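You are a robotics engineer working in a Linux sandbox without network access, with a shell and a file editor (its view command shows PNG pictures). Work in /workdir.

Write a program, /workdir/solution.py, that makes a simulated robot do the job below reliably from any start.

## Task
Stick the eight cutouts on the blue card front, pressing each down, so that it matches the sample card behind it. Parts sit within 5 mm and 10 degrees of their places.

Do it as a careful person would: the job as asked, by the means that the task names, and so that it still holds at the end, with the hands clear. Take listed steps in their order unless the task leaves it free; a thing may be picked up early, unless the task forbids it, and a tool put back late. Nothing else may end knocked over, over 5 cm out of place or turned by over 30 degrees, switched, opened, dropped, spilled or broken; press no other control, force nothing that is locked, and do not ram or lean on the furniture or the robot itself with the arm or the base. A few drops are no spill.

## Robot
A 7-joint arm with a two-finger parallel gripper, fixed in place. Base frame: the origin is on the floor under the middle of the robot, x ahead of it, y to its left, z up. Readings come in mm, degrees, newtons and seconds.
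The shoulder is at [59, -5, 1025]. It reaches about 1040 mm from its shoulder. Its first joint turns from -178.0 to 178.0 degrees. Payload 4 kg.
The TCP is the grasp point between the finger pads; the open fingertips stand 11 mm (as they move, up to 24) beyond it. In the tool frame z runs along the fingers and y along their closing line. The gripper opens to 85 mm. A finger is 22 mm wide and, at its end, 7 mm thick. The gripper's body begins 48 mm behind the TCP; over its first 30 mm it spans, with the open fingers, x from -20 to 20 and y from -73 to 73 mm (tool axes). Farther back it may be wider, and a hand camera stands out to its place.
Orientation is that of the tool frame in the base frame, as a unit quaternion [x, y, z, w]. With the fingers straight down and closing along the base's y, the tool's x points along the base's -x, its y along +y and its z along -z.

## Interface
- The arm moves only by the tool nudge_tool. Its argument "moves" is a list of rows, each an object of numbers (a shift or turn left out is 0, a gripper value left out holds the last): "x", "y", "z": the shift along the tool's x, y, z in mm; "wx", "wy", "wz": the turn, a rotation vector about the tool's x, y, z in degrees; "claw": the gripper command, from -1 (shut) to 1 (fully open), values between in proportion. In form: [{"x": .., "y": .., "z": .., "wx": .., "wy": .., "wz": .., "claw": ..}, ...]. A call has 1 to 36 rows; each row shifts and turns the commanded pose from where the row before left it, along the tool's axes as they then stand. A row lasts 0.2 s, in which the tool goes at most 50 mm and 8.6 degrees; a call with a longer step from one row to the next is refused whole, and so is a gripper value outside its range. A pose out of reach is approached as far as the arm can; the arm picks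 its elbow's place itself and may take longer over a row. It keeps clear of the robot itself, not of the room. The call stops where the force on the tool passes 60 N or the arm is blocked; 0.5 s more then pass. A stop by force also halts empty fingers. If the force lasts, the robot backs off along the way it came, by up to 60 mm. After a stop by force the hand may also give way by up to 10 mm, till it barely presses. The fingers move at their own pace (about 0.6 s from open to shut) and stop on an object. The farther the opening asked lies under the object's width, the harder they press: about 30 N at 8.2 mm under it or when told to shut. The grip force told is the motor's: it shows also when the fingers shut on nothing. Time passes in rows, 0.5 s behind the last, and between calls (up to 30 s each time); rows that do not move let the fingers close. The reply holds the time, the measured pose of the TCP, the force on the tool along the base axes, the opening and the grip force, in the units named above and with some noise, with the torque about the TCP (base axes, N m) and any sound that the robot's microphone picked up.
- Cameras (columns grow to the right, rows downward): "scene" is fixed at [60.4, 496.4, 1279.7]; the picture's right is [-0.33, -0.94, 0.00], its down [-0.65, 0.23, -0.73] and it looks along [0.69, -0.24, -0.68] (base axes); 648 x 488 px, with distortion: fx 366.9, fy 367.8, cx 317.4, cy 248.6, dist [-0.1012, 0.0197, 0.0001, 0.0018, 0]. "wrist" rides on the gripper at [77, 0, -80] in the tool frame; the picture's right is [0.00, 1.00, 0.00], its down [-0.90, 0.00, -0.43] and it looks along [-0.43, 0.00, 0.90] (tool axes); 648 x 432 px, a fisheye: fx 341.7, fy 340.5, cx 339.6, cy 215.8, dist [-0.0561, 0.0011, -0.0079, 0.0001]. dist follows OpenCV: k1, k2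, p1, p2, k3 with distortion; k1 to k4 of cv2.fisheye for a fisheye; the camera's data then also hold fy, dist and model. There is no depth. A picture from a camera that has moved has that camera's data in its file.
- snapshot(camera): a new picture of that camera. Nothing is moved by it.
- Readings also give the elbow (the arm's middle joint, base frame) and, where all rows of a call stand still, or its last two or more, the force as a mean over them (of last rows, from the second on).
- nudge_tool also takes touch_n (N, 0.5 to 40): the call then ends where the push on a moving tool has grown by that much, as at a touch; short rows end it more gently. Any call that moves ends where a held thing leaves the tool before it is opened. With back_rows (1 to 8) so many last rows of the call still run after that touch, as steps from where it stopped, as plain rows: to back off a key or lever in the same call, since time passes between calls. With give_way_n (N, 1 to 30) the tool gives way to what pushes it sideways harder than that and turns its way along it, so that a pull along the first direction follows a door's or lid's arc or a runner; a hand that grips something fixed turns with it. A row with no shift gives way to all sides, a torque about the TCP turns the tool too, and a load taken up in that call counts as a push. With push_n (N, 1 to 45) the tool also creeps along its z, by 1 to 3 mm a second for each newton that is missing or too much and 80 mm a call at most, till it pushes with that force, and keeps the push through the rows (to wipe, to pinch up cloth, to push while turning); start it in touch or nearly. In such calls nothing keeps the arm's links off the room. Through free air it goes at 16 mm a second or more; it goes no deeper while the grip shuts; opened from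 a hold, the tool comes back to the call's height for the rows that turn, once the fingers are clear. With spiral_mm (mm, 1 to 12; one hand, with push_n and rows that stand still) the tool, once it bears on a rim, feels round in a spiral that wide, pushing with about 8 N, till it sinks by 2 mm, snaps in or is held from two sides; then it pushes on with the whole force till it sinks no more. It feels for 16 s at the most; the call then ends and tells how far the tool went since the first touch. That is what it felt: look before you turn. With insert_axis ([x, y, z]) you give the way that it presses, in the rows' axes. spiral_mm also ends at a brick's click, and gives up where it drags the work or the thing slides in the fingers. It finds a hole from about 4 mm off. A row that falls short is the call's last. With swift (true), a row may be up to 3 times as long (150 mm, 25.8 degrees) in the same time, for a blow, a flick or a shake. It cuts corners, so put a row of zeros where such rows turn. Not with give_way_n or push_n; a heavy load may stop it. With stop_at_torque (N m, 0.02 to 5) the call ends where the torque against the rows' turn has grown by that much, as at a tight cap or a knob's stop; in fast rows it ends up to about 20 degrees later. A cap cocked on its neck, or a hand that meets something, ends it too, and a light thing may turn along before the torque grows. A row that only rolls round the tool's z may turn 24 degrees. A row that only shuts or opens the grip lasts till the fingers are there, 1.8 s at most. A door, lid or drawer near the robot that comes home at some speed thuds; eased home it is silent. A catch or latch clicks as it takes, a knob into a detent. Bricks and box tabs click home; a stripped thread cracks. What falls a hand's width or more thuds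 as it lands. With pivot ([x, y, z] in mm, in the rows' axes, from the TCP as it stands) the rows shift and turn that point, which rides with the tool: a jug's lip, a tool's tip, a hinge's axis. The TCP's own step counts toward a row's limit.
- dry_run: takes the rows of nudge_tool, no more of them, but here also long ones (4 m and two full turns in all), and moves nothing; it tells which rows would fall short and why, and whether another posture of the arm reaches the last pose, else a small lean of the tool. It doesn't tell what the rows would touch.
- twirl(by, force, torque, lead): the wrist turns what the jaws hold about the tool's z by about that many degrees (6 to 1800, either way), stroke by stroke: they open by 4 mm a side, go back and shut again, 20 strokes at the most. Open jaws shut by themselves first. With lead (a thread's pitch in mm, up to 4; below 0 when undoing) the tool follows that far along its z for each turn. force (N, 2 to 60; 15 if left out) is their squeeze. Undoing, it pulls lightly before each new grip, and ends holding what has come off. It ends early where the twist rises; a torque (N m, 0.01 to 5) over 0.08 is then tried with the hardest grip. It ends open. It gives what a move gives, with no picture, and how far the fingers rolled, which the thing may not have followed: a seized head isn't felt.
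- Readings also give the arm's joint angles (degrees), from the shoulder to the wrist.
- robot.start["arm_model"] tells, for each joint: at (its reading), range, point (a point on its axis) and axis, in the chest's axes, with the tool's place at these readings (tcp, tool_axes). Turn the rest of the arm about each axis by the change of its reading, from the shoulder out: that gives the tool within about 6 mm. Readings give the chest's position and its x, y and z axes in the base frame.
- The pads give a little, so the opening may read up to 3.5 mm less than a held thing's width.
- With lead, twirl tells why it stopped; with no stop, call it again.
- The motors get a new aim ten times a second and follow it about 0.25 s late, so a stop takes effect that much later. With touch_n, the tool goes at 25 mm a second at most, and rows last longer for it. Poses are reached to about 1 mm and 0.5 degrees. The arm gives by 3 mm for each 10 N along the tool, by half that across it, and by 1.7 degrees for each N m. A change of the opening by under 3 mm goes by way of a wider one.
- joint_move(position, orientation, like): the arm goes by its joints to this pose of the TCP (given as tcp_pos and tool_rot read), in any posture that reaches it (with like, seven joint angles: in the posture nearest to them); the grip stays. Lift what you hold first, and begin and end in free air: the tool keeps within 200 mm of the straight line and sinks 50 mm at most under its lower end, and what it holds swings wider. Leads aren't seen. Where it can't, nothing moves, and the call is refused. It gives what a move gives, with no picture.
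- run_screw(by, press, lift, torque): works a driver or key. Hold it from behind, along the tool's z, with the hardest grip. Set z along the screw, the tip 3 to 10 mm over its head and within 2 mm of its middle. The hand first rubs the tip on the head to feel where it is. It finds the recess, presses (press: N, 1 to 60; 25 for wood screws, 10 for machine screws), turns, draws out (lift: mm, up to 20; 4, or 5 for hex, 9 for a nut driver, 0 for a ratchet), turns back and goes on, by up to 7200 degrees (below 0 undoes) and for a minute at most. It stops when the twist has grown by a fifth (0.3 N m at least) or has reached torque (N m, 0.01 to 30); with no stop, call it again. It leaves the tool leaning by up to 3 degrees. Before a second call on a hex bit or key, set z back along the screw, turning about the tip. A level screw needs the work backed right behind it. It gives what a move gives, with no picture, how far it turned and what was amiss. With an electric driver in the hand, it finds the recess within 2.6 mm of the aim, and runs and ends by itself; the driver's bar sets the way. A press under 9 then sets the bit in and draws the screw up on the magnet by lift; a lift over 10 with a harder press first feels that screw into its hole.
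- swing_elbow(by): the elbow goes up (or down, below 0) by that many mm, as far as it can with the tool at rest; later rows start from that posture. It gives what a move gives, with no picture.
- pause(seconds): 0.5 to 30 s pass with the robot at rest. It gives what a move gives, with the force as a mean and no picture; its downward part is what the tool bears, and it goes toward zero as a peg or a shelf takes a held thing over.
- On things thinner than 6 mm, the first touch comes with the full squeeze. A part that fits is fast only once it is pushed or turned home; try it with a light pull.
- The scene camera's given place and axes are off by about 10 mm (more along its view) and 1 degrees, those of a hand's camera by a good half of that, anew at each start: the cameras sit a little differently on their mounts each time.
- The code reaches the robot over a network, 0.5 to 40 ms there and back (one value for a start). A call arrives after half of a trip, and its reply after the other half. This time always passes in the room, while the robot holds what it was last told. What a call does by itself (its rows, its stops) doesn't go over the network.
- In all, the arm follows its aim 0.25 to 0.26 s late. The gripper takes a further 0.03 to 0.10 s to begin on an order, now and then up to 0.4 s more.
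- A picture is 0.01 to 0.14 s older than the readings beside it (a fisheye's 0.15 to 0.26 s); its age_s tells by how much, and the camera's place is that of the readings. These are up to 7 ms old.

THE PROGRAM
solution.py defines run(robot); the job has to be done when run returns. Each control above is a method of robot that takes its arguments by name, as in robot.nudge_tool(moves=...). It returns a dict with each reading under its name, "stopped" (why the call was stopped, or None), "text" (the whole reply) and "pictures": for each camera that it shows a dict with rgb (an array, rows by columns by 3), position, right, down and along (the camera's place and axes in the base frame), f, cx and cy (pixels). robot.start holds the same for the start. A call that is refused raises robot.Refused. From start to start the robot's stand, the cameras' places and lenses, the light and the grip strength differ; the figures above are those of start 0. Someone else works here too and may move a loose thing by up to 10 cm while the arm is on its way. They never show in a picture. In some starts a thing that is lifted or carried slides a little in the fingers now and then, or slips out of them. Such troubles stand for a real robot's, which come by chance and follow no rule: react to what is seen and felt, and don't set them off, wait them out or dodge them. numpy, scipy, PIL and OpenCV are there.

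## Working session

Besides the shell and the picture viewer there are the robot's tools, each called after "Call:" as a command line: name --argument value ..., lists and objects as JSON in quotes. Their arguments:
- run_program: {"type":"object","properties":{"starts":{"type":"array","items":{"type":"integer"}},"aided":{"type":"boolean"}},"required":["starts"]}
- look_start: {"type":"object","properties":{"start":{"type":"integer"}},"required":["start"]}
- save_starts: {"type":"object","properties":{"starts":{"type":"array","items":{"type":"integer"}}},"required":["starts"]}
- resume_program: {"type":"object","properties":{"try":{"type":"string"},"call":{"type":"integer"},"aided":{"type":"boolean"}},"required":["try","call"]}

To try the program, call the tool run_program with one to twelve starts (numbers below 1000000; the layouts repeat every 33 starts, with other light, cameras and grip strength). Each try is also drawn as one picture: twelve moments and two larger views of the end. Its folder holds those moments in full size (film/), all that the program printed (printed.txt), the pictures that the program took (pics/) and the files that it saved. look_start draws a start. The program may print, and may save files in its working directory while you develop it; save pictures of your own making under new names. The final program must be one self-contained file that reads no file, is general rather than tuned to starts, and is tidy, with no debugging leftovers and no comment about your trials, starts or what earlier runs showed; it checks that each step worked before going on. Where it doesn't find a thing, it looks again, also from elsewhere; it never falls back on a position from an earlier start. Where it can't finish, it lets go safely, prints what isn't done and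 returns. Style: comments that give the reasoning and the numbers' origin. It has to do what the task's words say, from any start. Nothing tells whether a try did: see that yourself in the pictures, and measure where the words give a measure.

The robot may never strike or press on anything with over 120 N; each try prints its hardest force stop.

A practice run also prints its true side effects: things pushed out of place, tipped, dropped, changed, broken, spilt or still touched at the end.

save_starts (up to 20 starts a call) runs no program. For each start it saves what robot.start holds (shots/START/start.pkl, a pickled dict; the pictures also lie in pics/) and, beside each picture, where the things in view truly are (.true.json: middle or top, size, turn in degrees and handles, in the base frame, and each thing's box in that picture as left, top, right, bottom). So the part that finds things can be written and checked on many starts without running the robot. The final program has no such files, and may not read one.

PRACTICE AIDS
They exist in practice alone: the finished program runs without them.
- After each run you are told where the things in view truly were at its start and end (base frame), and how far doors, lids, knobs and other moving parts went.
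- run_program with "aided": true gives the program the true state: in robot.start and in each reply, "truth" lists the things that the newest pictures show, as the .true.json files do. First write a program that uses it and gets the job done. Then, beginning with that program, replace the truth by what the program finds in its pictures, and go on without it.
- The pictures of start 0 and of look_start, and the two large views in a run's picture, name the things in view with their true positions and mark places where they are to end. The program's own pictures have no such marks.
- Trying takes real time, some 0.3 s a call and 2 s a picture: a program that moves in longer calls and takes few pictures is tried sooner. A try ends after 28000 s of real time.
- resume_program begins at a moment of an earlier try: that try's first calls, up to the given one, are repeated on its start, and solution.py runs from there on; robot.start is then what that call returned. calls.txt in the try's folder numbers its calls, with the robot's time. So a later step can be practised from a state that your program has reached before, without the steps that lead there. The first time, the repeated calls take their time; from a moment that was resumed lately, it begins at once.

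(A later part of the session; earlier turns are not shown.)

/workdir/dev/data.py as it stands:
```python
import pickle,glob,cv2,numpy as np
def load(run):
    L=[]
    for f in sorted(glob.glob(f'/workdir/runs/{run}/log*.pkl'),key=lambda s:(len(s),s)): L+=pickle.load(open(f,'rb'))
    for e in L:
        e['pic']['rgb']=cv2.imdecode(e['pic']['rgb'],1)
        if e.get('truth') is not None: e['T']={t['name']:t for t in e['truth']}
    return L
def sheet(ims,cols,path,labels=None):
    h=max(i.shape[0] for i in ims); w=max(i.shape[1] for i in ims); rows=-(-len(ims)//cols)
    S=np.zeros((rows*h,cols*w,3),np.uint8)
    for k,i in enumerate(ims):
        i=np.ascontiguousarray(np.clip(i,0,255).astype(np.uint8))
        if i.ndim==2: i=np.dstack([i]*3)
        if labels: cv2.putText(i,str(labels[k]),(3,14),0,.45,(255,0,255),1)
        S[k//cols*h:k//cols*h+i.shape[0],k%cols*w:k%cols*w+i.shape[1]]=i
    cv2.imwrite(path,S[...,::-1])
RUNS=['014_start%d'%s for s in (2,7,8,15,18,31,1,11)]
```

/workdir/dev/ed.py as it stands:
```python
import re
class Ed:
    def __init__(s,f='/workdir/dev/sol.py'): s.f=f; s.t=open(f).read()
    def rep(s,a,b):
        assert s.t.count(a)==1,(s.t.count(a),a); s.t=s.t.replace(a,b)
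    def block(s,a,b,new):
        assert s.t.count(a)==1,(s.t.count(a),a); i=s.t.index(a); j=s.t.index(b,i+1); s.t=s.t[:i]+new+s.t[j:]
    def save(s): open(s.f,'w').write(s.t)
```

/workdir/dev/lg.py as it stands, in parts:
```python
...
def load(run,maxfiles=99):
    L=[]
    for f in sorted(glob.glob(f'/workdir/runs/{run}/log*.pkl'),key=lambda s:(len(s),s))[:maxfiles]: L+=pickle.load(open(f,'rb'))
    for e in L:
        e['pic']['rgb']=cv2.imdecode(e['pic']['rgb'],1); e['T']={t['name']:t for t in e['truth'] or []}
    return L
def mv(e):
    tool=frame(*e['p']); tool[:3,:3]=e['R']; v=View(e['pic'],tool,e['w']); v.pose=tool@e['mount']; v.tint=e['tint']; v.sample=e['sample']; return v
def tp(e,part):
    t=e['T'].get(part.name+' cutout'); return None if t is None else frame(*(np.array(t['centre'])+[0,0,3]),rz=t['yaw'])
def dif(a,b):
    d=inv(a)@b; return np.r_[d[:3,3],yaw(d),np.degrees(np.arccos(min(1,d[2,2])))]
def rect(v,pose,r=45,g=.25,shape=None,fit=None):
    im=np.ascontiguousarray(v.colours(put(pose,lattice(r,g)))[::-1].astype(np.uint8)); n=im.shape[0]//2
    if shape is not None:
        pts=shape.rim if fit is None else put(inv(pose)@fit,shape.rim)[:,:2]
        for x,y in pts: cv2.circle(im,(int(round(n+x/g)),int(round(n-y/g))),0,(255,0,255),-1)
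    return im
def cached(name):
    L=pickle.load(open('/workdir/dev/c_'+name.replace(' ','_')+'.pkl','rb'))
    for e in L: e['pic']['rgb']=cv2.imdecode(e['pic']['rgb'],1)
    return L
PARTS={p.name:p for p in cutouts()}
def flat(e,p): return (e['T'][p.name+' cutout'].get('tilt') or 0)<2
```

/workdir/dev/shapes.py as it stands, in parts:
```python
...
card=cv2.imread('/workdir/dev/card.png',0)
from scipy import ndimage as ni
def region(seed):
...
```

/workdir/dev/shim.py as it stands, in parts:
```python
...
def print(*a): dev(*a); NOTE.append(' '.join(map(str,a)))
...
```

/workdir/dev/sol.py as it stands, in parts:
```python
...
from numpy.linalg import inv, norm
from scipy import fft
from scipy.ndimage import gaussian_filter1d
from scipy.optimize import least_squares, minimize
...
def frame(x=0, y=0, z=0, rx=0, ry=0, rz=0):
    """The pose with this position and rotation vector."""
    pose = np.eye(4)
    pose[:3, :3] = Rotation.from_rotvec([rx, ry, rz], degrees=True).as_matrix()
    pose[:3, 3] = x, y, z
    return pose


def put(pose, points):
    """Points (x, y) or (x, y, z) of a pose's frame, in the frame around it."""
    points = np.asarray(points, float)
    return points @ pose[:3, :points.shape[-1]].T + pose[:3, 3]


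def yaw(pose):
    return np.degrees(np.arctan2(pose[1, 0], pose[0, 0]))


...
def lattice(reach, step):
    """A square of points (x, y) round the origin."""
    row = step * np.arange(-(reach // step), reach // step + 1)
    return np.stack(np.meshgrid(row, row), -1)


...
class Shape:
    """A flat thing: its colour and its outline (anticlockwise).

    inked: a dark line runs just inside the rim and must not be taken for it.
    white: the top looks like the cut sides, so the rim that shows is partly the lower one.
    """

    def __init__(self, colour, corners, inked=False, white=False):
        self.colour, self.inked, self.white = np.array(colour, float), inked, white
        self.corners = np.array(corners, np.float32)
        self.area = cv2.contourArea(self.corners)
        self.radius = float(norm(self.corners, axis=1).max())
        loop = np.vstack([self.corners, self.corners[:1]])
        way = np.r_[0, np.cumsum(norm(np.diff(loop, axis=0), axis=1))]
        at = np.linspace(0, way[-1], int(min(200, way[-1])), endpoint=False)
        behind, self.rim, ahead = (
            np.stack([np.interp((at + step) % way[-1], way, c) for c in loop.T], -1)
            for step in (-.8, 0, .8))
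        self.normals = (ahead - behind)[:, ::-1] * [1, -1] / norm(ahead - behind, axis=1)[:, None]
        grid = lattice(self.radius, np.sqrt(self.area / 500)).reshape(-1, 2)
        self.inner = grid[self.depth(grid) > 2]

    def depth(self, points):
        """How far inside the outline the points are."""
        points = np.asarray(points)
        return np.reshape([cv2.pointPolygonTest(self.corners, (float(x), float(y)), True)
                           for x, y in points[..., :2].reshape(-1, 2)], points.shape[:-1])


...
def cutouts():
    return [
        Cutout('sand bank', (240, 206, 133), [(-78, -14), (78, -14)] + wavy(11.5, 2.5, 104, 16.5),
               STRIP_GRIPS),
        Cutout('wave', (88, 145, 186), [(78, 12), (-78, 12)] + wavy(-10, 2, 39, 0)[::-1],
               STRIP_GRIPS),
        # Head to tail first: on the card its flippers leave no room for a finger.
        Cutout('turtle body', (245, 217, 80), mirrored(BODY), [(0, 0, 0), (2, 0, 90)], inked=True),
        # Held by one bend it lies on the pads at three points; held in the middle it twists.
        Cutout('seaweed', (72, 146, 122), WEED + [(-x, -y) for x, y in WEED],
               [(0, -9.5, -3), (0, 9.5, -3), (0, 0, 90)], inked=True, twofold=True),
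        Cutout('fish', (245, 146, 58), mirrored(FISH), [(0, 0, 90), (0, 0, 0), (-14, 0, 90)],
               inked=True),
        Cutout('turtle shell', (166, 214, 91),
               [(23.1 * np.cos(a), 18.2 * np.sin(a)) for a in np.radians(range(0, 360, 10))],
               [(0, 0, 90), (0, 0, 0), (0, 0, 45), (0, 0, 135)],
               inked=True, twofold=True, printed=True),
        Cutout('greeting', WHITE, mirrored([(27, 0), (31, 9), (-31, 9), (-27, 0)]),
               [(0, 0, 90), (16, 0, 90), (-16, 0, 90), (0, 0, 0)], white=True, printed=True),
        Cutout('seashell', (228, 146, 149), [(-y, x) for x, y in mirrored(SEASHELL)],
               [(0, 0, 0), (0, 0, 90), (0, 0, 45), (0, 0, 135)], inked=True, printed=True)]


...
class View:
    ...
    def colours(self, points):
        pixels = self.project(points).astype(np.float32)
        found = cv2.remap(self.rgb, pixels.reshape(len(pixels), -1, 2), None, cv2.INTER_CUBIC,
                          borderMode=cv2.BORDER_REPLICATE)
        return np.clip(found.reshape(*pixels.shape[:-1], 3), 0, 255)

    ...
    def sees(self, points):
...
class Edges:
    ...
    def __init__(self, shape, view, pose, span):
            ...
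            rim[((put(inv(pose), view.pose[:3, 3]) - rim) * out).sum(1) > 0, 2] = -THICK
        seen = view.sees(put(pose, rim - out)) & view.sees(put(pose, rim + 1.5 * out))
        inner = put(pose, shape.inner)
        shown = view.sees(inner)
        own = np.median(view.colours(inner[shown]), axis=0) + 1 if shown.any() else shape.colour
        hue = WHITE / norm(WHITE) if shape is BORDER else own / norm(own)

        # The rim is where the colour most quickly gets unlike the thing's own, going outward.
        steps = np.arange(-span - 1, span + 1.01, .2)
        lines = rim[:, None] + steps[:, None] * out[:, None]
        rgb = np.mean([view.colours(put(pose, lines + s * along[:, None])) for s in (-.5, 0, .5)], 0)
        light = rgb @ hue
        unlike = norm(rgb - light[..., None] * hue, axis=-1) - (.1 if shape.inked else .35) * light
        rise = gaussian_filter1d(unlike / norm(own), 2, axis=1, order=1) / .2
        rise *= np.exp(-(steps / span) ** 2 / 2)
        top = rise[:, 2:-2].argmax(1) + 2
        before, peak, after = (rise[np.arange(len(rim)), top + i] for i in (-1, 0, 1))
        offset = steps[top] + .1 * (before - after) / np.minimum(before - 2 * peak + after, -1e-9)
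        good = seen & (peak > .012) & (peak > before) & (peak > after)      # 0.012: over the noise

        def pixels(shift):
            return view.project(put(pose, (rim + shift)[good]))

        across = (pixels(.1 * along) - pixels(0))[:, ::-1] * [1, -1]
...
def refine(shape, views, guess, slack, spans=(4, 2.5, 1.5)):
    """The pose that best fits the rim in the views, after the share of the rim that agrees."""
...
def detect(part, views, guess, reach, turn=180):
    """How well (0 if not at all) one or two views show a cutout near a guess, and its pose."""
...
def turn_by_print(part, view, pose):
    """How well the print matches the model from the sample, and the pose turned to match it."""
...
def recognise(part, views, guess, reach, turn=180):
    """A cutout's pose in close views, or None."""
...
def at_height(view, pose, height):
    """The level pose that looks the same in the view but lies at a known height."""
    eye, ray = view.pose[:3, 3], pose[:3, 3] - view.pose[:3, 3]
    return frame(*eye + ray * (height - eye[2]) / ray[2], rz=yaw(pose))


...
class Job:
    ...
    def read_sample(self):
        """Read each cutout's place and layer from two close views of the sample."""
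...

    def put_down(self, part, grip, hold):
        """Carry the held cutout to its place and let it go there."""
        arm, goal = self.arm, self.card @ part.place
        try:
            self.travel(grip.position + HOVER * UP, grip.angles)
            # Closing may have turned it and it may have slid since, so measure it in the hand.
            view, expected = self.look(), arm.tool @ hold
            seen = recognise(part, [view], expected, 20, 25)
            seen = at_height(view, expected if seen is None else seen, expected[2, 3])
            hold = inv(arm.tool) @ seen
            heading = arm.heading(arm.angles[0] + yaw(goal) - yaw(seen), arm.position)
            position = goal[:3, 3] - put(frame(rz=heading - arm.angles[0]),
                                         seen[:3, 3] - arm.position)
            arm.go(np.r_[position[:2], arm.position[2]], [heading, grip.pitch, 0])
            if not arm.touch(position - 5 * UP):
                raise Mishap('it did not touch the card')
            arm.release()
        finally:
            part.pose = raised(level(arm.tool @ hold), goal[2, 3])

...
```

View /workdir/dev/v.png

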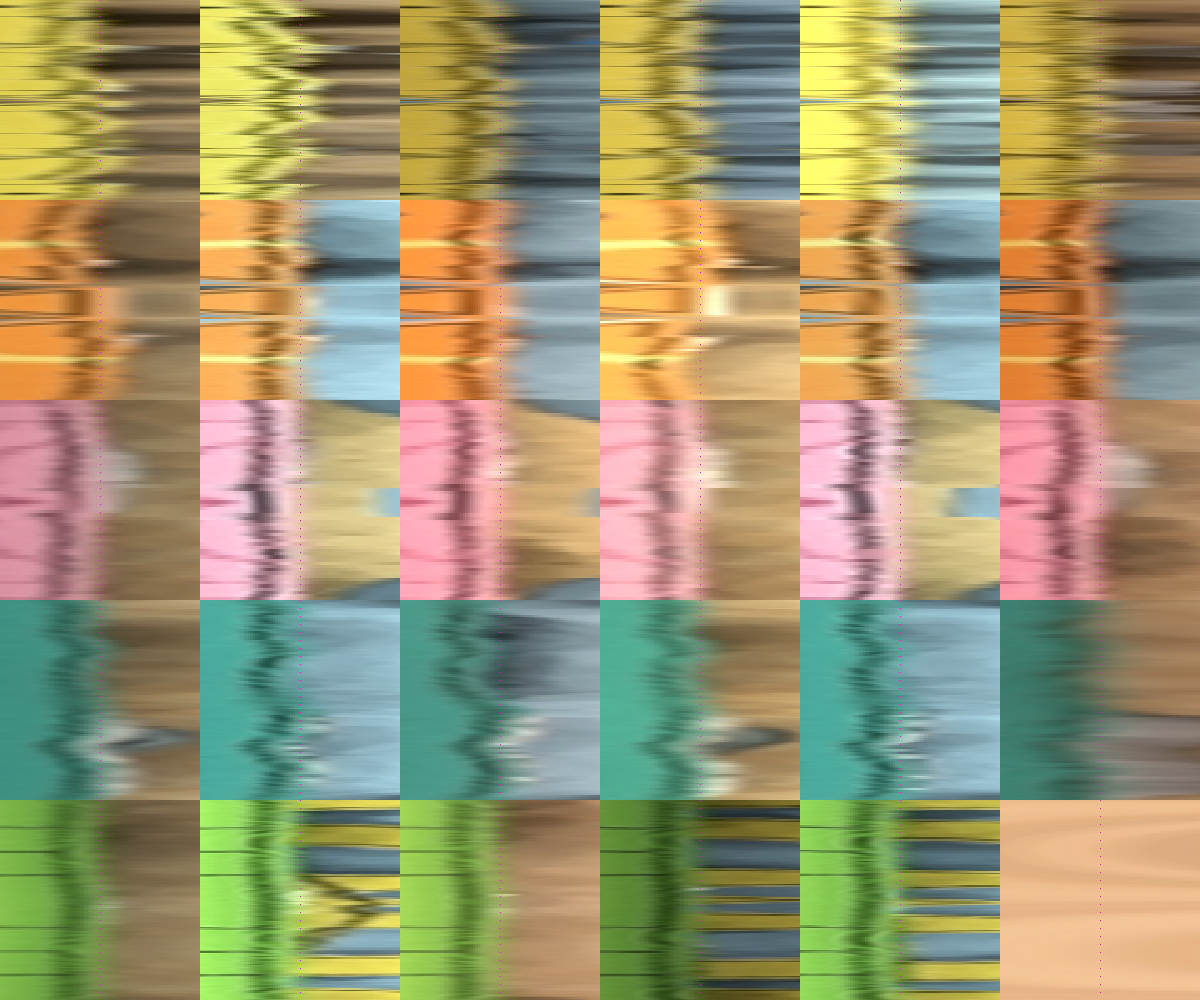

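```bash
cd /workdir/dev; cp sol.py sol_v2.py; python - <<'E'
from ed import *
e=Ed()
e.rep("""        rise *= np.exp(-(steps / span) ** 2 / 2)
""","""        if shape.inked and K[0]:
            # The ink is the surer mark: a groove with the thing's colour on either side.
            inside, ink, outside = (shifted(light / norm(own), (0, s / .2), order=1, mode='nearest') for s in (K[1]+K[2], K[1], K[1]-K[2]))
            rise = K[3]*rise + K[0] * gaussian_filter1d(np.maximum(np.minimum(inside, outside) - ink, 0), 1.5, axis=1)
        rise *= np.exp(-(steps / span) ** 2 / 2)
""")
e.rep("from scipy.ndimage import gaussian_filter1d","from scipy.ndimage import gaussian_filter1d, shift as shifted\nK=[0,1.3,.8,1]")
e.rep("steps = np.arange(-span - 1, span + 1.01, .2)","steps = np.arange(-span - 2.4, span + 1.01, .2)")
e.save()
E
cat > e3.py <<'E'
from lg import *
for name in ['turtle body','fish','seashell','seaweed','turtle shell']:
    p=PARTS[name]; C=cached(name); L=[e for e in C if flat(e,p)]
    singles=[e for e in L if e['kind'] in('find','put_down') and mv(e).sees(put(tp(e,p),p.inner)).mean()>.5]
    pairs=[(a,b) for a,b in zip(C,C[1:]) if a['kind']=='find' and b['kind'] in('measure','pick') and b['i']==a['i']+1 and flat(a,p)]
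    for k in ([0,1.3,.8,1],[1,1.3,.8,1],[2,1.3,.8,1],[2,1.3,.8,.3],[2,1.3,1,.3],[2,1.3,.8,0]):
        sol.K[:]=k; rng=np.random.default_rng(0); R=[];Q=[]
        for e in singles:
            t=tp(e,p); s,pose=refine(p,[mv(e)],t@frame(*rng.normal(0,.7,2),rz=rng.normal(0,2)),(5,5,1,2,2,15)); R.append([s,*dif(t,pose)])
        for a,b in pairs:
            t=tp(a,p); s,pose=refine(p,[mv(a),mv(b)],t@frame(*rng.normal(0,.7,3),rz=rng.normal(0,2)),(5,5,1,2,2,15)); Q.append([s,*dif(t,pose)])
        R=np.array(R);Q=np.array(Q)
        print(name[-5:],k,len(R),'share %.2f min %.2f'%(R[:,0].mean(),R[:,0].min()),'mean',R[:,1:].mean(0),'sd',R[:,1:].std(0),'|',len(Q),'%.2f %.2f'%(Q[:,0].mean(),Q[:,0].min()),'z,yaw,tilt',Q[:,3:].mean(0),Q[:,3:].std(0))
E
python e3.py
```

```text
 body [0, 1.3, 0.8, 1] 57 share 0.87 min 0.56 mean [ 0.42  0.18 -0.56 -0.07  1.42] sd [0.46 0.34 0.53 0.42 0.74] | 19 0.76 0.61 z,yaw,tilt [-0.74 -0.25  1.49] [0.51 0.6  0.7 ]
 body [1, 1.3, 0.8, 1] 57 share 0.95 min 0.83 mean [ 0.23  0.05 -0.43 -0.05  0.54] sd [0.39 0.31 0.22 0.23 0.19] | 19 0.91 0.87 z,yaw,tilt [-0.25 -0.07  0.57] [0.34 0.19 0.22]
 body [2, 1.3, 0.8, 1] 57 share 0.95 min 0.83 mean [ 0.2   0.05 -0.34 -0.05  0.46] sd [0.39 0.31 0.19 0.24 0.18] | 19 0.91 0.87 z,yaw,tilt [-0.19 -0.06  0.5 ] [0.34 0.2  0.18]
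 body [2, 1.3, 0.8, 0.3] 57 share 0.93 min 0.81 mean [ 0.18  0.05 -0.25 -0.05  0.42] sd [0.39 0.31 0.17 0.23 0.18] | 19 0.89 0.85 z,yaw,tilt [-0.12 -0.06  0.46] [0.35 0.2  0.17]
 body [2, 1.3, 1, 0.3] 57 share 0.92 min 0.78 mean [ 0.17  0.04 -0.33 -0.04  0.36] sd [0.39 0.31 0.2  0.23 0.17] | 19 0.88 0.83 z,yaw,tilt [-0.15 -0.06  0.46] [0.34 0.2  0.18]
 body [2, 1.3, 0.8, 0] 57 share 0.86 min 0.76 mean [ 0.17  0.05 -0.21 -0.05  0.39] sd [0.39 0.31 0.17 0.23 0.18] | 19 0.85 0.81 z,yaw,tilt [-0.1  -0.06  0.45] [0.35 0.2  0.17]
fish [0, 1.3, 0.8, 1] 55 share 0.89 min 0.57 mean [0.1  0.31 0.2  0.08 0.32] sd [0.47 0.43 0.21 1.27 0.17] | 21 0.73 0.60 z,yaw,tilt [ 0.03 -0.14  0.5 ] [0.81 1.23 0.4 ]
fish [1, 1.3, 0.8, 1] 55 share 0.99 min 0.97 mean [-0.02  0.15  0.1   0.09  0.4 ] sd [0.36 0.3  0.08 0.32 0.15] | 21 0.94 0.68 z,yaw,tilt [-0.17 -0.06  0.79] [0.56 0.25 0.26]
fish [2, 1.3, 0.8, 1] 55 share 1.00 min 0.96 mean [-0.03  0.15  0.11  0.08  0.44] sd [0.35 0.3  0.07 0.31 0.15] | 21 0.94 0.68 z,yaw,tilt [-0.14 -0.05  0.79] [0.56 0.25 0.27]
fish [2, 1.3, 0.8, 0.3] 55 share 0.99 min 0.96 mean [-0.04  0.14  0.12  0.07  0.48] sd [0.35 0.3  0.06 0.31 0.16] | 21 0.93 0.68 z,yaw,tilt [-0.11 -0.06  0.8 ] [0.57 0.25 0.28]
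fish [2, 1.3, 1, 0.3] 55 share 0.99 min 0.95 mean [-0.05  0.12  0.06  0.07  0.46] sd [0.35 0.31 0.07 0.31 0.15] | 21 0.93 0.68 z,yaw,tilt [-0.12 -0.04  0.83] [0.56 0.26 0.27]
fish [2, 1.3, 0.8, 0] 55 share 0.94 min 0.91 mean [-0.06  0.14  0.14  0.06  0.51] sd [0.35 0.3  0.06 0.3  0.18] | 21 0.89 0.65 z,yaw,tilt [-0.09 -0.06  0.84] [0.56 0.26 0.3 ]
shell [0, 1.3, 0.8, 1] 57 share 1.00 min 0.94 mean [-0.08  0.15  0.13 -0.33  0.32] sd [0.46 0.36 0.17 0.75 0.21] | 19 0.98 0.69 z,yaw,tilt [-0.02 -0.73  0.39] [0.55 0.9  0.16]
shell [1, 1.3, 0.8, 1] 57 share 0.98 min 0.95 mean [-0.    0.18 -0.26 -0.04  0.4 ] sd [0.42 0.37 0.07 2.5  0.37] | 19 0.95 0.66 z,yaw,tilt [-0.35 -0.62  0.81] [0.51 2.14 0.3 ]
shell [2, 1.3, 0.8, 1] 57 share 0.97 min 0.91 mean [-0.01  0.17 -0.26 -0.41  0.4 ] sd [0.43 0.37 0.07 2.88 0.38] | 19 0.95 0.66 z,yaw,tilt [-0.35 -0.68  0.82] [0.52 2.5  0.31]
shell [2, 1.3, 0.8, 0.3] 57 share 0.97 min 0.91 mean [-0.01  0.17 -0.26 -0.56  0.39] sd [0.43 0.37 0.07 3.25 0.36] | 19 0.94 0.66 z,yaw,tilt [-0.36 -0.85  0.81] [0.51 2.74 0.3 ]
shell [2, 1.3, 1, 0.3] 57 share 0.96 min 0.88 mean [-0.02  0.14 -0.25 -0.51  0.39] sd [0.43 0.37 0.06 3.94 0.35] | 19 0.93 0.66 z,yaw,tilt [-0.38 -0.42  0.82] [0.51 3.41 0.34]
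shell [2, 1.3, 0.8, 0] 57 share 0.97 min 0.88 mean [-0.01  0.17 -0.26 -0.46  0.39] sd [0.42 0.37 0.07 3.34 0.36] | 19 0.94 0.66 z,yaw,tilt [-0.37 -0.94  0.81] [0.51 2.83 0.3 ]
aweed [0, 1.3, 0.8, 1] 57 share 0.94 min 0.87 mean [ 0.34  0.01  0.21 -0.18  0.47] sd [0.38 0.3  0.15 0.32 0.41] | 18 0.90 0.73 z,yaw,tilt [ 0.21 -0.14  0.46] [0.6  0.3  0.24]
aweed [1, 1.3, 0.8, 1] 57 share 0.95 min 0.86 mean [ 0.13  0.02  0.2  -0.1   0.32] sd [0.39 0.29 0.09 0.25 0.14] | 18 0.94 0.76 z,yaw,tilt [ 0.15 -0.19  0.33] [0.62 0.22 0.2 ]
aweed [2, 1.3, 0.8, 1] 57 share 0.95 min 0.86 mean [ 0.11  0.02  0.2  -0.1   0.32] sd [0.39 0.29 0.08 0.25 0.13] | 18 0.93 0.75 z,yaw,tilt [ 0.14 -0.21  0.34] [0.63 0.22 0.19]
aweed [2, 1.3, 0.8, 0.3] 57 share 0.94 min 0.86 mean [ 0.1   0.02  0.2  -0.11  0.32] sd [0.39 0.29 0.08 0.24 0.13] | 18 0.93 0.76 z,yaw,tilt [ 0.14 -0.22  0.36] [0.64 0.22 0.19]
aweed [2, 1.3, 1, 0.3] 57 share 0.94 min 0.84 mean [ 0.09  0.03  0.18 -0.09  0.3 ] sd [0.4  0.29 0.08 0.24 0.12] | 18 0.92 0.69 z,yaw,tilt [ 0.11 -0.19  0.32] [0.63 0.21 0.21]
aweed [2, 1.3, 0.8, 0] 57 share 0.94 min 0.83 mean [ 0.09  0.03  0.2  -0.11  0.33] sd [0.39 0.29 0.08 0.25 0.14] | 18 0.92 0.73 z,yaw,tilt [ 0.14 -0.23  0.37] [0.64 0.23 0.2 ]
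shell [0, 1.3, 0.8, 1] 55 share 0.98 min 0.89 mean [-0.07  0.09  0.38  0.19  0.44] sd [0.45 0.32 0.34 0.58 0.19] | 22 0.98 0.92 z,yaw,tilt [ 0.39 -0.07  0.56] [0.46 0.44 0.31]
shell [1, 1.3, 0.8, 1] 55 share 1.00 min 0.97 mean [ 0.08  0.02 -0.52  0.01  0.28] sd [0.42 0.33 0.18 0.39 0.22] | 22 0.99 0.93 z,yaw,tilt [-0.07  0.24  0.87] [0.46 0.67 0.53]
shell [2, 1.3, 0.8, 1] 55 share 1.00 min 0.97 mean [ 0.1   0.01 -0.63 -0.03  0.33] sd [0.42 0.33 0.19 0.38 0.26] | 22 0.99 0.92 z,yaw,tilt [-0.12  0.29  0.92] [0.46 0.78 0.57]
shell [2, 1.3, 0.8, 0.3] 55 share 1.00 min 0.95 mean [ 0.1   0.01 -0.7  -0.06  0.36] sd [0.42 0.33 0.2  0.37 0.29] | 22 0.98 0.91 z,yaw,tilt [-0.16  0.34  0.96] [0.46 0.87 0.6 ]
shell [2, 1.3, 1, 0.3] 55 share 0.99 min 0.84 mean [ 0.11 -0.01 -0.77 -0.16  0.41] sd [0.42 0.33 0.23 0.39 0.31] | 22 0.97 0.84 z,yaw,tilt [-0.17  0.39  0.98] [0.46 0.95 0.64]
shell [2, 1.3, 0.8, 0] 55 share 0.99 min 0.94 mean [ 0.11  0.01 -0.74 -0.07  0.38] sd [0.42 0.33 0.21 0.37 0.3 ] | 22 0.98 0.89 z,yaw,tilt [-0.18  0.37  0.98] [0.46 0.91 0.61]
```

```bash
cd /workdir/dev; python - <<'E'
from ed import *
e=Ed()
e.block("        steps = np.arange(-span - 2.4","        rise *= np.exp(","""        steps = np.arange(-span - 2.4, span + 1.01, .2)
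        lines = rim[:, None] + steps[:, None] * out[:, None]
        rgb = np.mean([view.colours(put(pose, lines + s * along[:, None])) for s in (-.5, 0, .5)], 0)
        rgb /= norm(own)
        light = rgb @ hue
        unlike = norm(rgb - light[..., None] * hue, axis=-1) - (.1 if shape.inked else .35) * light
        rise = gaussian_filter1d(unlike, 2, axis=1, order=1) / .2
        if shape.inked:
            # Wood is much like yellow and orange. The ink, 1.3 mm inside the rim, is a surer mark:
            # a dark groove with the thing's colour on either side.
            inside, ink, outside = (shift(light, (0, depth / .2), order=1, mode='nearest')
                                    for depth in (2.1, 1.3, .5))
            rise += gaussian_filter1d(np.maximum(np.minimum(inside, outside) - ink, 0), 1.5, axis=1)
""")
e.rep("from scipy.ndimage import gaussian_filter1d, shift as shifted\nK=[0,1.3,.8,1]","from scipy import ndimage")
e.t=e.t.replace("gaussian_filter1d","ndimage.gaussian_filter1d").replace("(shift(light,","(ndimage.shift(light,").replace("from scipy import fft\nfrom scipy import ndimage","from scipy import fft, ndimage")
e.rep("    inked: a dark line runs just inside the rim and must not be taken for it.","    inked: a dark line runs just inside the rim.")
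e.save()
E
cat > e4.py <<'E'
# full recognition on all close views, from a perturbed guess
from lg import *
import time
S={}
for e in cached('sample'): S.setdefault(e['run'],[]).append(e)
class FJ(Job):
    def __init__(s,es): s.es=list(es); s.parts=cutouts(); s.card=es[0]['card']
    def look_at(s,*a): return mv(s.es.pop(0))
M={}
for run,es in S.items():
    nxt=next(e for e in cached('sand bank') if e['run']==run) if 0 else None
SAMP={}
for e in cached('seashell'): SAMP[e['run']]=e['sample']
for run,es in S.items():
    if run not in SAMP: continue
    j=FJ(es[-2:]); j.find_sample=lambda:SAMP[run]; j.read_sample(); M[run]={p.name:p for p in j.parts}
T={'sand bank':(0,-44,0),'wave':(0,46,0),'turtle body':(-3.5,2.6,12),'seaweed':(-68,.4,0),'fish':(59.4,3.7,0),'turtle shell':(-8.2,1.8,12),'greeting':(-34.2,-46.2,0),'seashell':(52,-45.5,0)}
for n,t in T.items():
    R=np.array([np.r_[m[n].place[:2,3],yaw(m[n].place)]-t for m in M.values()]); print(n,R.mean(0),R.std(0),abs(R).max(0))
pickle.dump({r:{n:(p.model,p.place) for n,p in m.items()} for r,m in M.items()},open('models.pkl','wb'))
E
python e4.py
cat > e5.py <<'E'
from lg import *
import time
M=pickle.load(open('models.pkl','rb'))
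for name in sys.argv[1:] or PARTS:
    p=PARTS[name]; L=[e for e in cached(name) if flat(e,p) and e['run'] in M]
    for kind in ('find','put_down'):
        R=[];bad=[];t0=time.time(); rng=np.random.default_rng(0)
        for e in [e for e in L if e['kind']==kind][:60]:
            v=mv(e); t=tp(e,p); p.model=M[e['run']][name][0]
            if v.sees(put(t,p.inner)).mean()<.2: continue
            pose=recognise(p,[v],t@frame(*rng.normal(0,2,2),rz=rng.normal(0,4)),15,30)
            if pose is None: bad.append((e['run'],e['i'])); continue
            d=dif(t,at_height(v,pose,t[2,3])); R.append([d[0],d[1],d[3],dif(t,pose)[4]])
        R=np.array(R); print(name,kind,len(R),'mean',R.mean(0),'sd',R.std(0),'max',abs(R).max(0),bad,'%.2fs'%((time.time()-t0)/len(R)))
E
python e5.py
```

```text
sand bank [-0.11  0.06 -0.03] [0.31 0.19 0.06] [0.7  0.39 0.13]
wave [-0.17  0.07  0.13] [0.34 0.22 0.18] [0.68 0.46 0.71]
turtle body [-0.22  0.12  0.02] [0.51 0.19 0.13] [1.48 0.38 0.38]
seaweed [-0.11 -0.25 -0.04] [0.32 0.19 0.13] [0.74 0.69 0.25]
fish [-0.03  0.16 -0.03] [0.46 0.24 0.2 ] [1.12 0.63 0.37]
turtle shell [-0.06 -0.01  0.09] [0.53 0.18 0.39] [1.36 0.46 1.17]
greeting [ -0.12  -0.37 124.19] [ 0.39  0.44 83.09] [  1.     1.07 179.95]
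seashell [-0.11  0.09 -0.32] [0.47 0.27 2.43] [1.12 0.59 4.05]
sand bank find 52 mean [-0.28  0.02  0.06  0.34] sd [0.41 0.33 0.29 0.45] max [1.17 0.75 0.88 3.16] [('018_start15', 14)] 0.20s
sand bank put_down 7 mean [ 0.01  0.21 -0.01  0.64] sd [1.35 0.3  0.47 0.21] max [3.09 0.56 0.64 0.96] [] 0.14s
wave find 51 mean [-0.12  0.29  0.03  0.28] sd [0.31 0.34 0.27 0.21] max [0.88 1.08 0.72 1.15] [] 0.11s
wave put_down 10 mean [0.04 0.27 0.15 0.35] sd [0.39 0.25 0.27 0.2 ] max [0.83 0.6  0.45 0.83] [] 0.10s
turtle body find 47 mean [ 0.1   0.08 -0.04  0.55] sd [0.4  0.29 0.23 0.14] max [1.04 0.84 0.62 0.74] [] 0.12s
turtle body put_down 10 mean [ 0.39  0.09 -0.1   0.49] sd [0.25 0.48 0.23 0.32] max [0.74 0.95 0.58 1.07] [] 0.09s
seaweed find 49 mean [ 0.13  0.01 -0.12  0.32] sd [0.39 0.28 0.23 0.15] max [1.11 0.81 0.65 0.8 ] [] 0.08s
seaweed put_down 8 mean [0.39 0.03 0.01 0.32] sd [0.36 0.34 0.34 0.11] max [1.   0.75 0.57 0.51] [] 0.08s
fish find 47 mean [0.03 0.15 0.11 0.37] sd [0.37 0.3  0.3  0.1 ] max [0.98 0.79 0.65 0.56] [] 0.07s
fish put_down 8 mean [-0.07  0.15 -0.06  0.58] sd [0.24 0.28 0.4  0.23] max [0.58 0.71 0.73 0.94] [] 0.07s
turtle shell find 48 mean [0.01 0.03 0.1  0.29] sd [0.4  0.33 0.33 0.22] max [0.96 0.91 1.08 1.1 ] [] 0.43s
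turtle shell put_down 7 mean [-0.31  0.09 -0.13  0.22] sd [0.58 0.23 0.57 0.13] max [1.03 0.47 0.87 0.42] [] 0.44s
greeting find 59 mean [ -0.24   0.01 167.06   0.55] sd [ 0.42  0.29 64.95  0.74] max [  1.01   0.85 179.94   2.27] [] 4.91s
greeting put_down 10 mean [ -0.13   0.01 107.38   2.23] sd [ 0.5   0.39 87.88  2.21] max [  1.23   0.89 179.43   5.87] [('017_start31', 118)] 5.76s
seashell find 49 mean [-0.12  0.15 -0.54  0.45] sd [0.41 0.33 2.61 1.4 ] max [ 1.12  1.03  5.97 10.11] [] 1.04s
seashell put_down 4 mean [ 0.09  0.37 -0.12  1.32] sd [0.34 0.56 2.01 0.17] max [0.45 1.27 3.35 1.48] [('017_start1', 52), ('017_start7', 147), ('018_start22', 95), ('018_start7', 131)] 0.89s
```

```bash
cd /workdir/dev; cat > e6.py <<'E'
from lg import *
M=pickle.load(open('models.pkl','rb'))
p=PARTS['seashell']; ims=[];raw=[]
for e in cached('seashell'):
    if e['kind']=='put_down' and e['run'] in M and flat(e,p):
        v=mv(e); t=tp(e,p); p.model=M[e['run']]['seashell'][0]
        if v.sees(put(t,p.inner)).mean()<.2: continue
        s,pose=detect(p,[v],t,15,30); m,q=turn_by_print(p,v,pose)
        print(e['run'],e['i'],round(s,2),dif(t,pose),round(m,2),dif(t,q),v.sees(put(t,p.inner)).mean(),e['w'],dif(v.tool@frame(ry=180),t))
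        im=rect(v,t,16,.1,p,pose); sees=v.sees(put(t,lattice(16,.1)))[::-1]; im[~sees]=im[~sees]*.7+np.array([0,0,70])
        ims.append(im[:300,:300])
cv2.imwrite('v.png',np.vstack([np.hstack(ims[:4]),np.hstack(ims[4:8])])[...,::-1])
E
python e6.py
```

```text
016_start0 49 1.94 [ 0.59 -0.37 -0.33 -6.22  1.09] 0.74 [ 0.59 -0.37 -0.33 -0.99  1.09] 1.0 19.8 [  2.61  -0.31 -18.77  84.52  12.04]
017_start1 52 0 [ 0.09  0.63 -0.27 -6.91  1.05] 0.78 [ 0.09  0.63 -0.27 -2.49  1.05] 1.0 19.9 [  0.8    0.   -18.79  89.19   3.95]
017_start7 147 0 [ 0.94 -0.19 -0.27 -0.44  0.83] 0.69 [ 0.94 -0.19 -0.27  3.37  0.83] 1.0 20.1 [  3.62  -0.65 -20.09  90.47   7.98]
017_start8 54 1.96 [ 0.05  0.12 -0.35 -0.59  1.29] 0.78 [ 0.05  0.12 -0.35 -1.27  1.29] 1.0 20.0 [ -0.34   0.23 -17.8   91.97   0.26]
018_start15 99 1.88 [ 0.36  1.04 -0.31 -2.69  1.42] 0.85 [ 0.36  1.04 -0.31 -1.35  1.42] 1.0 20.0 [  0.53   0.15 -17.7   90.72   0.11]
018_start18 93 1.97 [-0.47 -0.3  -0.35  0.45  1.48] 0.82 [-0.47 -0.3  -0.35  3.22  1.48] 1.0 19.9 [ -0.68   0.49 -18.7   89.87   0.23]
018_start22 95 0 [ 0.88 -0.11 -0.24 -5.73  0.67] 0.64 [ 0.88 -0.11 -0.24  4.58  0.67] 1.0 20.1 [  3.97  -0.38 -19.73  90.33  17.82]
018_start7 131 0 [ 0.64  0.69 -0.32 -9.56  1.18] 0.78 [ 0.64  0.69 -0.32 -4.17  1.18] 1.0 19.8 [  1.62  -0.25 -19.24  90.7    3.13]
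```

View /workdir/dev/v.png

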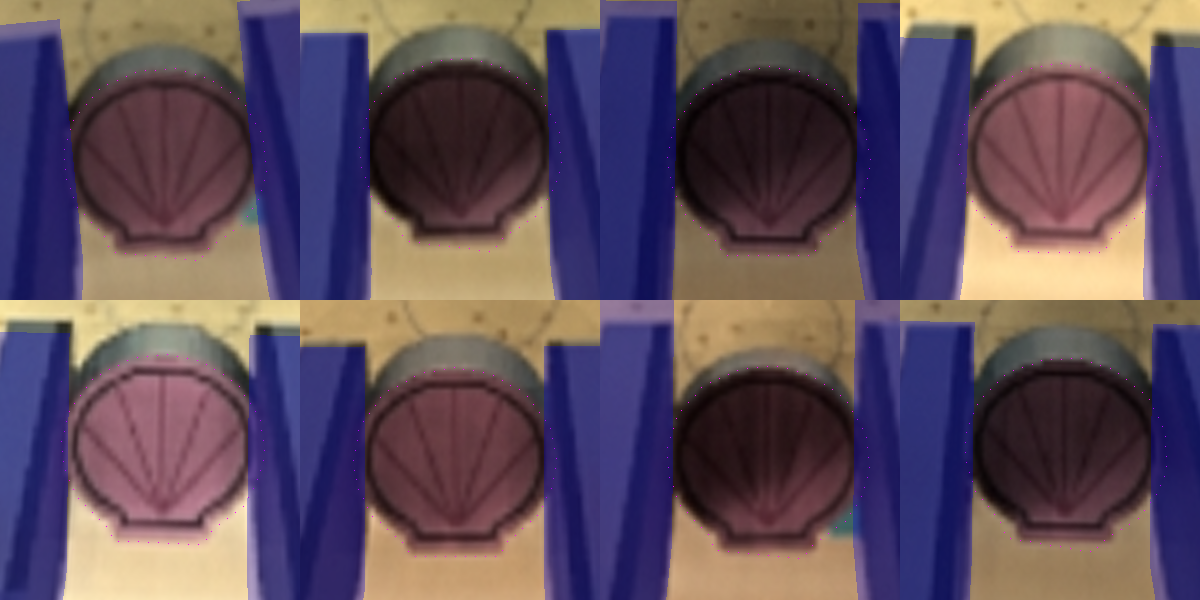

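```bash
cd /workdir/runs; for d in 013* 014* 017*; do n=$(grep -c "left the tool" $d/calls.txt $d/printed.txt 2>/dev/null | tr '\n' ' '); s=$(grep -i -c "slip" $d/printed.txt $d/dev.txt 2>/dev/null| tr '\n' ' '); echo $d $n $s; done; echo; grep -h -B4 -A6 "slipped" 017*/dev.txt | cut -c1-190 | head -70; echo; grep -h "measure" 018*/dev.txt | awk '{ for(i=1;i<=NF;i++) if($i=="true" && $(i+1)>4) print }' | cut -c1-170
```

```text
013_start1 013_start1/calls.txt:0 013_start1/printed.txt:0 013_start1/printed.txt:0
013_start15 013_start15/calls.txt:0 013_start15/printed.txt:1 013_start15/printed.txt:0
013_start2 013_start2/calls.txt:0 013_start2/printed.txt:0 013_start2/printed.txt:0
013_start22 013_start22/calls.txt:0 013_start22/printed.txt:0 013_start22/printed.txt:0
013_start31 013_start31/calls.txt:0 013_start31/printed.txt:1 013_start31/printed.txt:0
013_start6 013_start6/calls.txt:0 013_start6/printed.txt:0 013_start6/printed.txt:0
013_start7 013_start7/calls.txt:0 013_start7/printed.txt:1 013_start7/printed.txt:0
013_start8 013_start8/calls.txt:0 013_start8/printed.txt:0 013_start8/printed.txt:0
014_start1 014_start1/calls.txt:0 014_start1/printed.txt:0 014_start1/printed.txt:0
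014_start11 014_start11/calls.txt:0 014_start11/printed.txt:0 014_start11/printed.txt:0
014_start15 014_start15/calls.txt:0 014_start15/printed.txt:1 014_start15/printed.txt:0
014_start18 014_start18/calls.txt:0 014_start18/printed.txt:0 014_start18/printed.txt:0
014_start2 014_start2/calls.txt:0 014_start2/printed.txt:0 014_start2/printed.txt:0
014_start31 014_start31/calls.txt:0 014_start31/printed.txt:1 014_start31/printed.txt:0
014_start7 014_start7/calls.txt:0 014_start7/printed.txt:0 014_start7/printed.txt:0
014_start8 014_start8/calls.txt:0 014_start8/printed.txt:0 014_start8/printed.txt:0
017_start1 017_start1/calls.txt:0 017_start1/printed.txt:0 017_start1/printed.txt:0
017_start15 017_start15/calls.txt:0 017_start15/printed.txt:2 017_start15/printed.txt:2
017_start18 017_start18/calls.txt:0 017_start18/printed.txt:0 017_start18/printed.txt:0
017_start2 017_start2/calls.txt:0 017_start2/printed.txt:0 017_start2/printed.txt:0
017_start22 017_start22/calls.txt:0 017_start22/printed.txt:0 017_start22/printed.txt:0
017_start31 017_start31/calls.txt:0 017_start31/printed.txt:0 017_start31/printed.txt:0
017_start7 017_start7/calls.txt:0 017_start7/printed.txt:1 017_start7/printed.txt:1
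017_start8 017_start8/calls.txt:0 017_start8/printed.txt:0 017_start8/printed.txt:0


582s call 324 log 71 measure turtle shell err [ 0.2  1.5 -4.  -2.5] tilt 28 true 22 at [-261.    41.2    6.9   -2.3]
599s call 332 log 73 measure turtle shell err [-0.   1.4 -1.3  0.4] tilt 23 true 22 at [-261.3   41.1    9.6    0.6]
358s call 185 log 41 measure turtle body err [ 0.7  0.4 -0.5 -0.8] tilt 2 true 8 at [157.5  31.9   8.5   1.2]
220s call 110 log 29 measure wave err [-0.4 -1.4 -0.3 -0.2] tilt 26 true 27 at [207.  -56.7   8.7  -0.1]
367s call 181 log 58 measure turtle body err [ 0.9 -0.1 -3.5  0.1] tilt 1 true 8 at [153.1  26.6   5.5   2.1]grep: 017*/dev.txt: No such file or directory
```

```bash
cd /workdir/runs; grep -n -A12 "measure wave" 018_start7/dev.txt | cut -c1-200 | head -50; head -c 1500 018_start7/calls.txt; ls 018_start7
```

```text
29:200s call 98 log 26 measure wave err [-0.  -0.2 -0.2 -0. ] tilt 0 true 0 at [215.2 -44.9  10.7   0. ]
30-  grip [0. 0. 0.] [-45.   0.   0.] gap 6 width 22.3
31-  held 23.3
32-Trying the wave again: it slipped out of the fingers.
33-  not recognised wave 15 log 27 guess off [-123.2   65.6   -2.9   -0. ] tilt 27
34:220s call 110 log 29 measure wave err [-0.4 -1.4 -0.3 -0.2] tilt 26 true 27 at [207.  -56.7   8.7  -0.1]
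35-  grip [-59.  -0.   0.] [-45.2   0.    0. ] gap 6 width 24.1
36-Trying the wave again: the fingers did not close on it.
37-  not recognised wave 15 log 30 guess off [ 0.7  4.4 -4.3  3.8] tilt 90
38-  not recognised wave 120 log 30 guess off [ 0.7  4.4 -4.3  3.8] tilt 90
39-Going on with the others: the wave was not found.
40-334s call 166 log 54 measure turtle body err [ 0.5  0.1 -1.   0.2] tilt 2 true 0 at [189.5  32.5  10.    0.2]
41-  grip [  0.   0. -90.] [-134.8    0.     0. ] gap 6 width 72.0
42-  held 71.6
43-Trying the turtle body again: it slipped out of the fingers.
44-  not recognised turtle body 15 log 55 guess off [-128.5  -14.9   -2.9    8.6] tilt 8
45-  not recognised turtle body 120 log 55 guess off [-128.5  -14.9   -2.9    8.6] tilt 8
46-367s call 181 log 58 measure turtle body err [ 0.9 -0.1 -3.5  0.1] tilt 1 true 8 at [153.1  26.6   5.5   2.1]
1 0.1 s snapshot
2 3.7 s joint_move
3 4.9 s nudge_tool
4 4.9 s snapshot
5 8.2 s nudge_tool
6 13.8 s nudge_tool
7 17.1 s nudge_tool
8 18.6 s nudge_tool
9 24.2 s nudge_tool
10 24.2 s snapshot
11 28.1 s nudge_tool
12 28.2 s snapshot
13 30.4 s nudge_tool
14 30.4 s snapshot
15 34.2 s nudge_tool
16 34.2 s snapshot
17 36.6 s nudge_tool
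18 36.6 s snapshot
19 39.5 s nudge_tool
20 39.5 s snapshot
21 41.4 s nudge_tool
22 41.5 s snapshot
23 48.5 s nudge_tool
24 48.5 s snapshot
25 50.1 s nudge_tool
26 50.1 s snapshot
27 55.8 s nudge_tool
28 55.8 s snapshot
29 59.8 s nudge_tool
30 59.8 s snapshot
31 76.3 s nudge_tool
32 76.3 s snapshot
33 78.1 s nudge_tool
34 78.1 s snapshot
35 80.3 s nudge_tool
36 84.3 s nudge_tool
37 85.2 s nudge_tool
38 87.0 s nudge_tool
39 88.3 s nudge_tool
40 89.8 s nudge_tool
41 91.4 s nudge_tool
42 91.4 s snapshot
43 99.6 s nudge_tool
44 99.6 s snapshot
45 103.4 s nudge_tool
46 103.4 s snapshot
47 105.1 s nudge_tool
48 105.1 s snapshot
49 108.7 s nudge_tool
50 112.7 s nudge_tool
51 113.6 s nudge_tool
52 115.3 s nudge_tool
53 116.7 s nudge_tool
54 119.4 s nudge_tool
55 120.9 s nudge_tool
56 121.0 s snapshot
57 128.0 s nudge_tool
58 128.0 s snapshot
59 131.8 s nudge_tool
60 131.8 s snapshot
61 133.5 s nudge_tool
62 133.6 s snapshot
63 137.2 s nudge_tool
64 138.4 s nudge_tool
65 142.3 s nudge_tool
66 143.8 s nudge_tool
67 145.5 s nudge_tool
68 146.8 s nudge_tool
69 148.4 s nudge_tool
70 149.5 s nudge_tool
71 149.6 s snapshot
72 150.9 s nudge_tool
73 154.8 s nudge_tool
calls.txt
dev.txt
film
film.png
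log0.pkl
log1.pkl
log2.pkl
log3.pkl
log4.pkl
log5.pkl
log6.pkl
log7.pkl
pics
printed.txt
solution.py
```

```bash
cd /workdir/runs; grep -h -B3 -A5 "slipped" 017*/printed.txt | cut -c1-200 | head -50; echo; grep -h -i -B2 -A3 "slip" 013_start{15,31,7}/printed.txt 014_start{15,31}/printed.txt | cut -c1-200 | head -50
```

```text
  push 11.0 [-3.5, -2.3, 11.0] 780.6
  fits sand bank True seen [ 1.   0.5  0.  -0.1] true [ 0.8 -0.4 -0.1 -0.1] card [579.8 254.7] -44.8
124s pick wave rank 0 angles [-44.8   0.    0. ] err [0.1 0.1 0.1 0.2] width 23.0/22.3
Trying the wave again: it slipped out of the fingers.
   STOP stopped in row 1: the held thing left the tool; the commanded pose is now the measured one
Trying the wave again: the arm was stopped on its way.
  fits wave False seen [ 25.7 -11.5   0.   -0.1] true [ 25.7 -12.1   0.9  -0.3] card [579.8 254.8] -44.9
140s pick wave rank 0 angles [-44.9   0.    0. ] err [ 0.   0.7 -0.4  0.1] width 22.9/22.3
  hand: seen [ 0.3  0.  -0.   1.1] true [ 0.8 -0.4 -0.4  0.9] 1
--
  not recognised greeting 120 log 52 guess off [-0.4 -0.4 -2.2  0.2]
391s pick greeting rank 1 angles [-44.8   0.    0. ] err [-0.4  0.1 -0.5  0.2] width 17.8/18.0
   STOP stopped in row 10: the held thing left the tool; the commanded pose is now the measured one
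Trying the greeting again: it slipped out of the fingers.
  not recognised greeting 15 log 56 guess off [ 81.5 -65.3   7.1   2.3]
  not recognised greeting 120 log 56 guess off [ 81.5 -65.3   7.1   2.3]
  not recognised greeting 20 log 59 guess off [-0.6  0.1  1.1 -0.1]
Trying the greeting again: it is not between the fingers.
422s pick greeting rank 1 angles [-47.1   0.    0. ] err [-0.4  0.1  1.1 -0.1] width 18.0/18.0
--
  fits sand bank True seen [ 0.4 -0.5  0.  -0.2] true [ 1.4 -0.4  0.   0.2] card [544.5 290.2] -45.1
131s pick wave rank 0 angles [-45.1   0.    0. ] err [-0.1  0.1  0.4 -0.1] width 22.9/22.3
   STOP stopped in row 7: the held thing left the tool; the commanded pose is now the measured one
Trying the wave again: it slipped out of the fingers.
  not recognised wave 15 log 19 guess off [-124.2   48.1   -3.     1.2]
Trying the wave again: the fingers did not close on it.
  not recognised wave 15 log 22 guess off [-1.6  4.8 -4.7 -0.9]
  not recognised wave 120 log 22 guess off [-1.6  4.8 -4.7 -0.9]
  not recognised wave 20 log 27 guess off [ 0.2  1.4 -1.1 -0.1]
```

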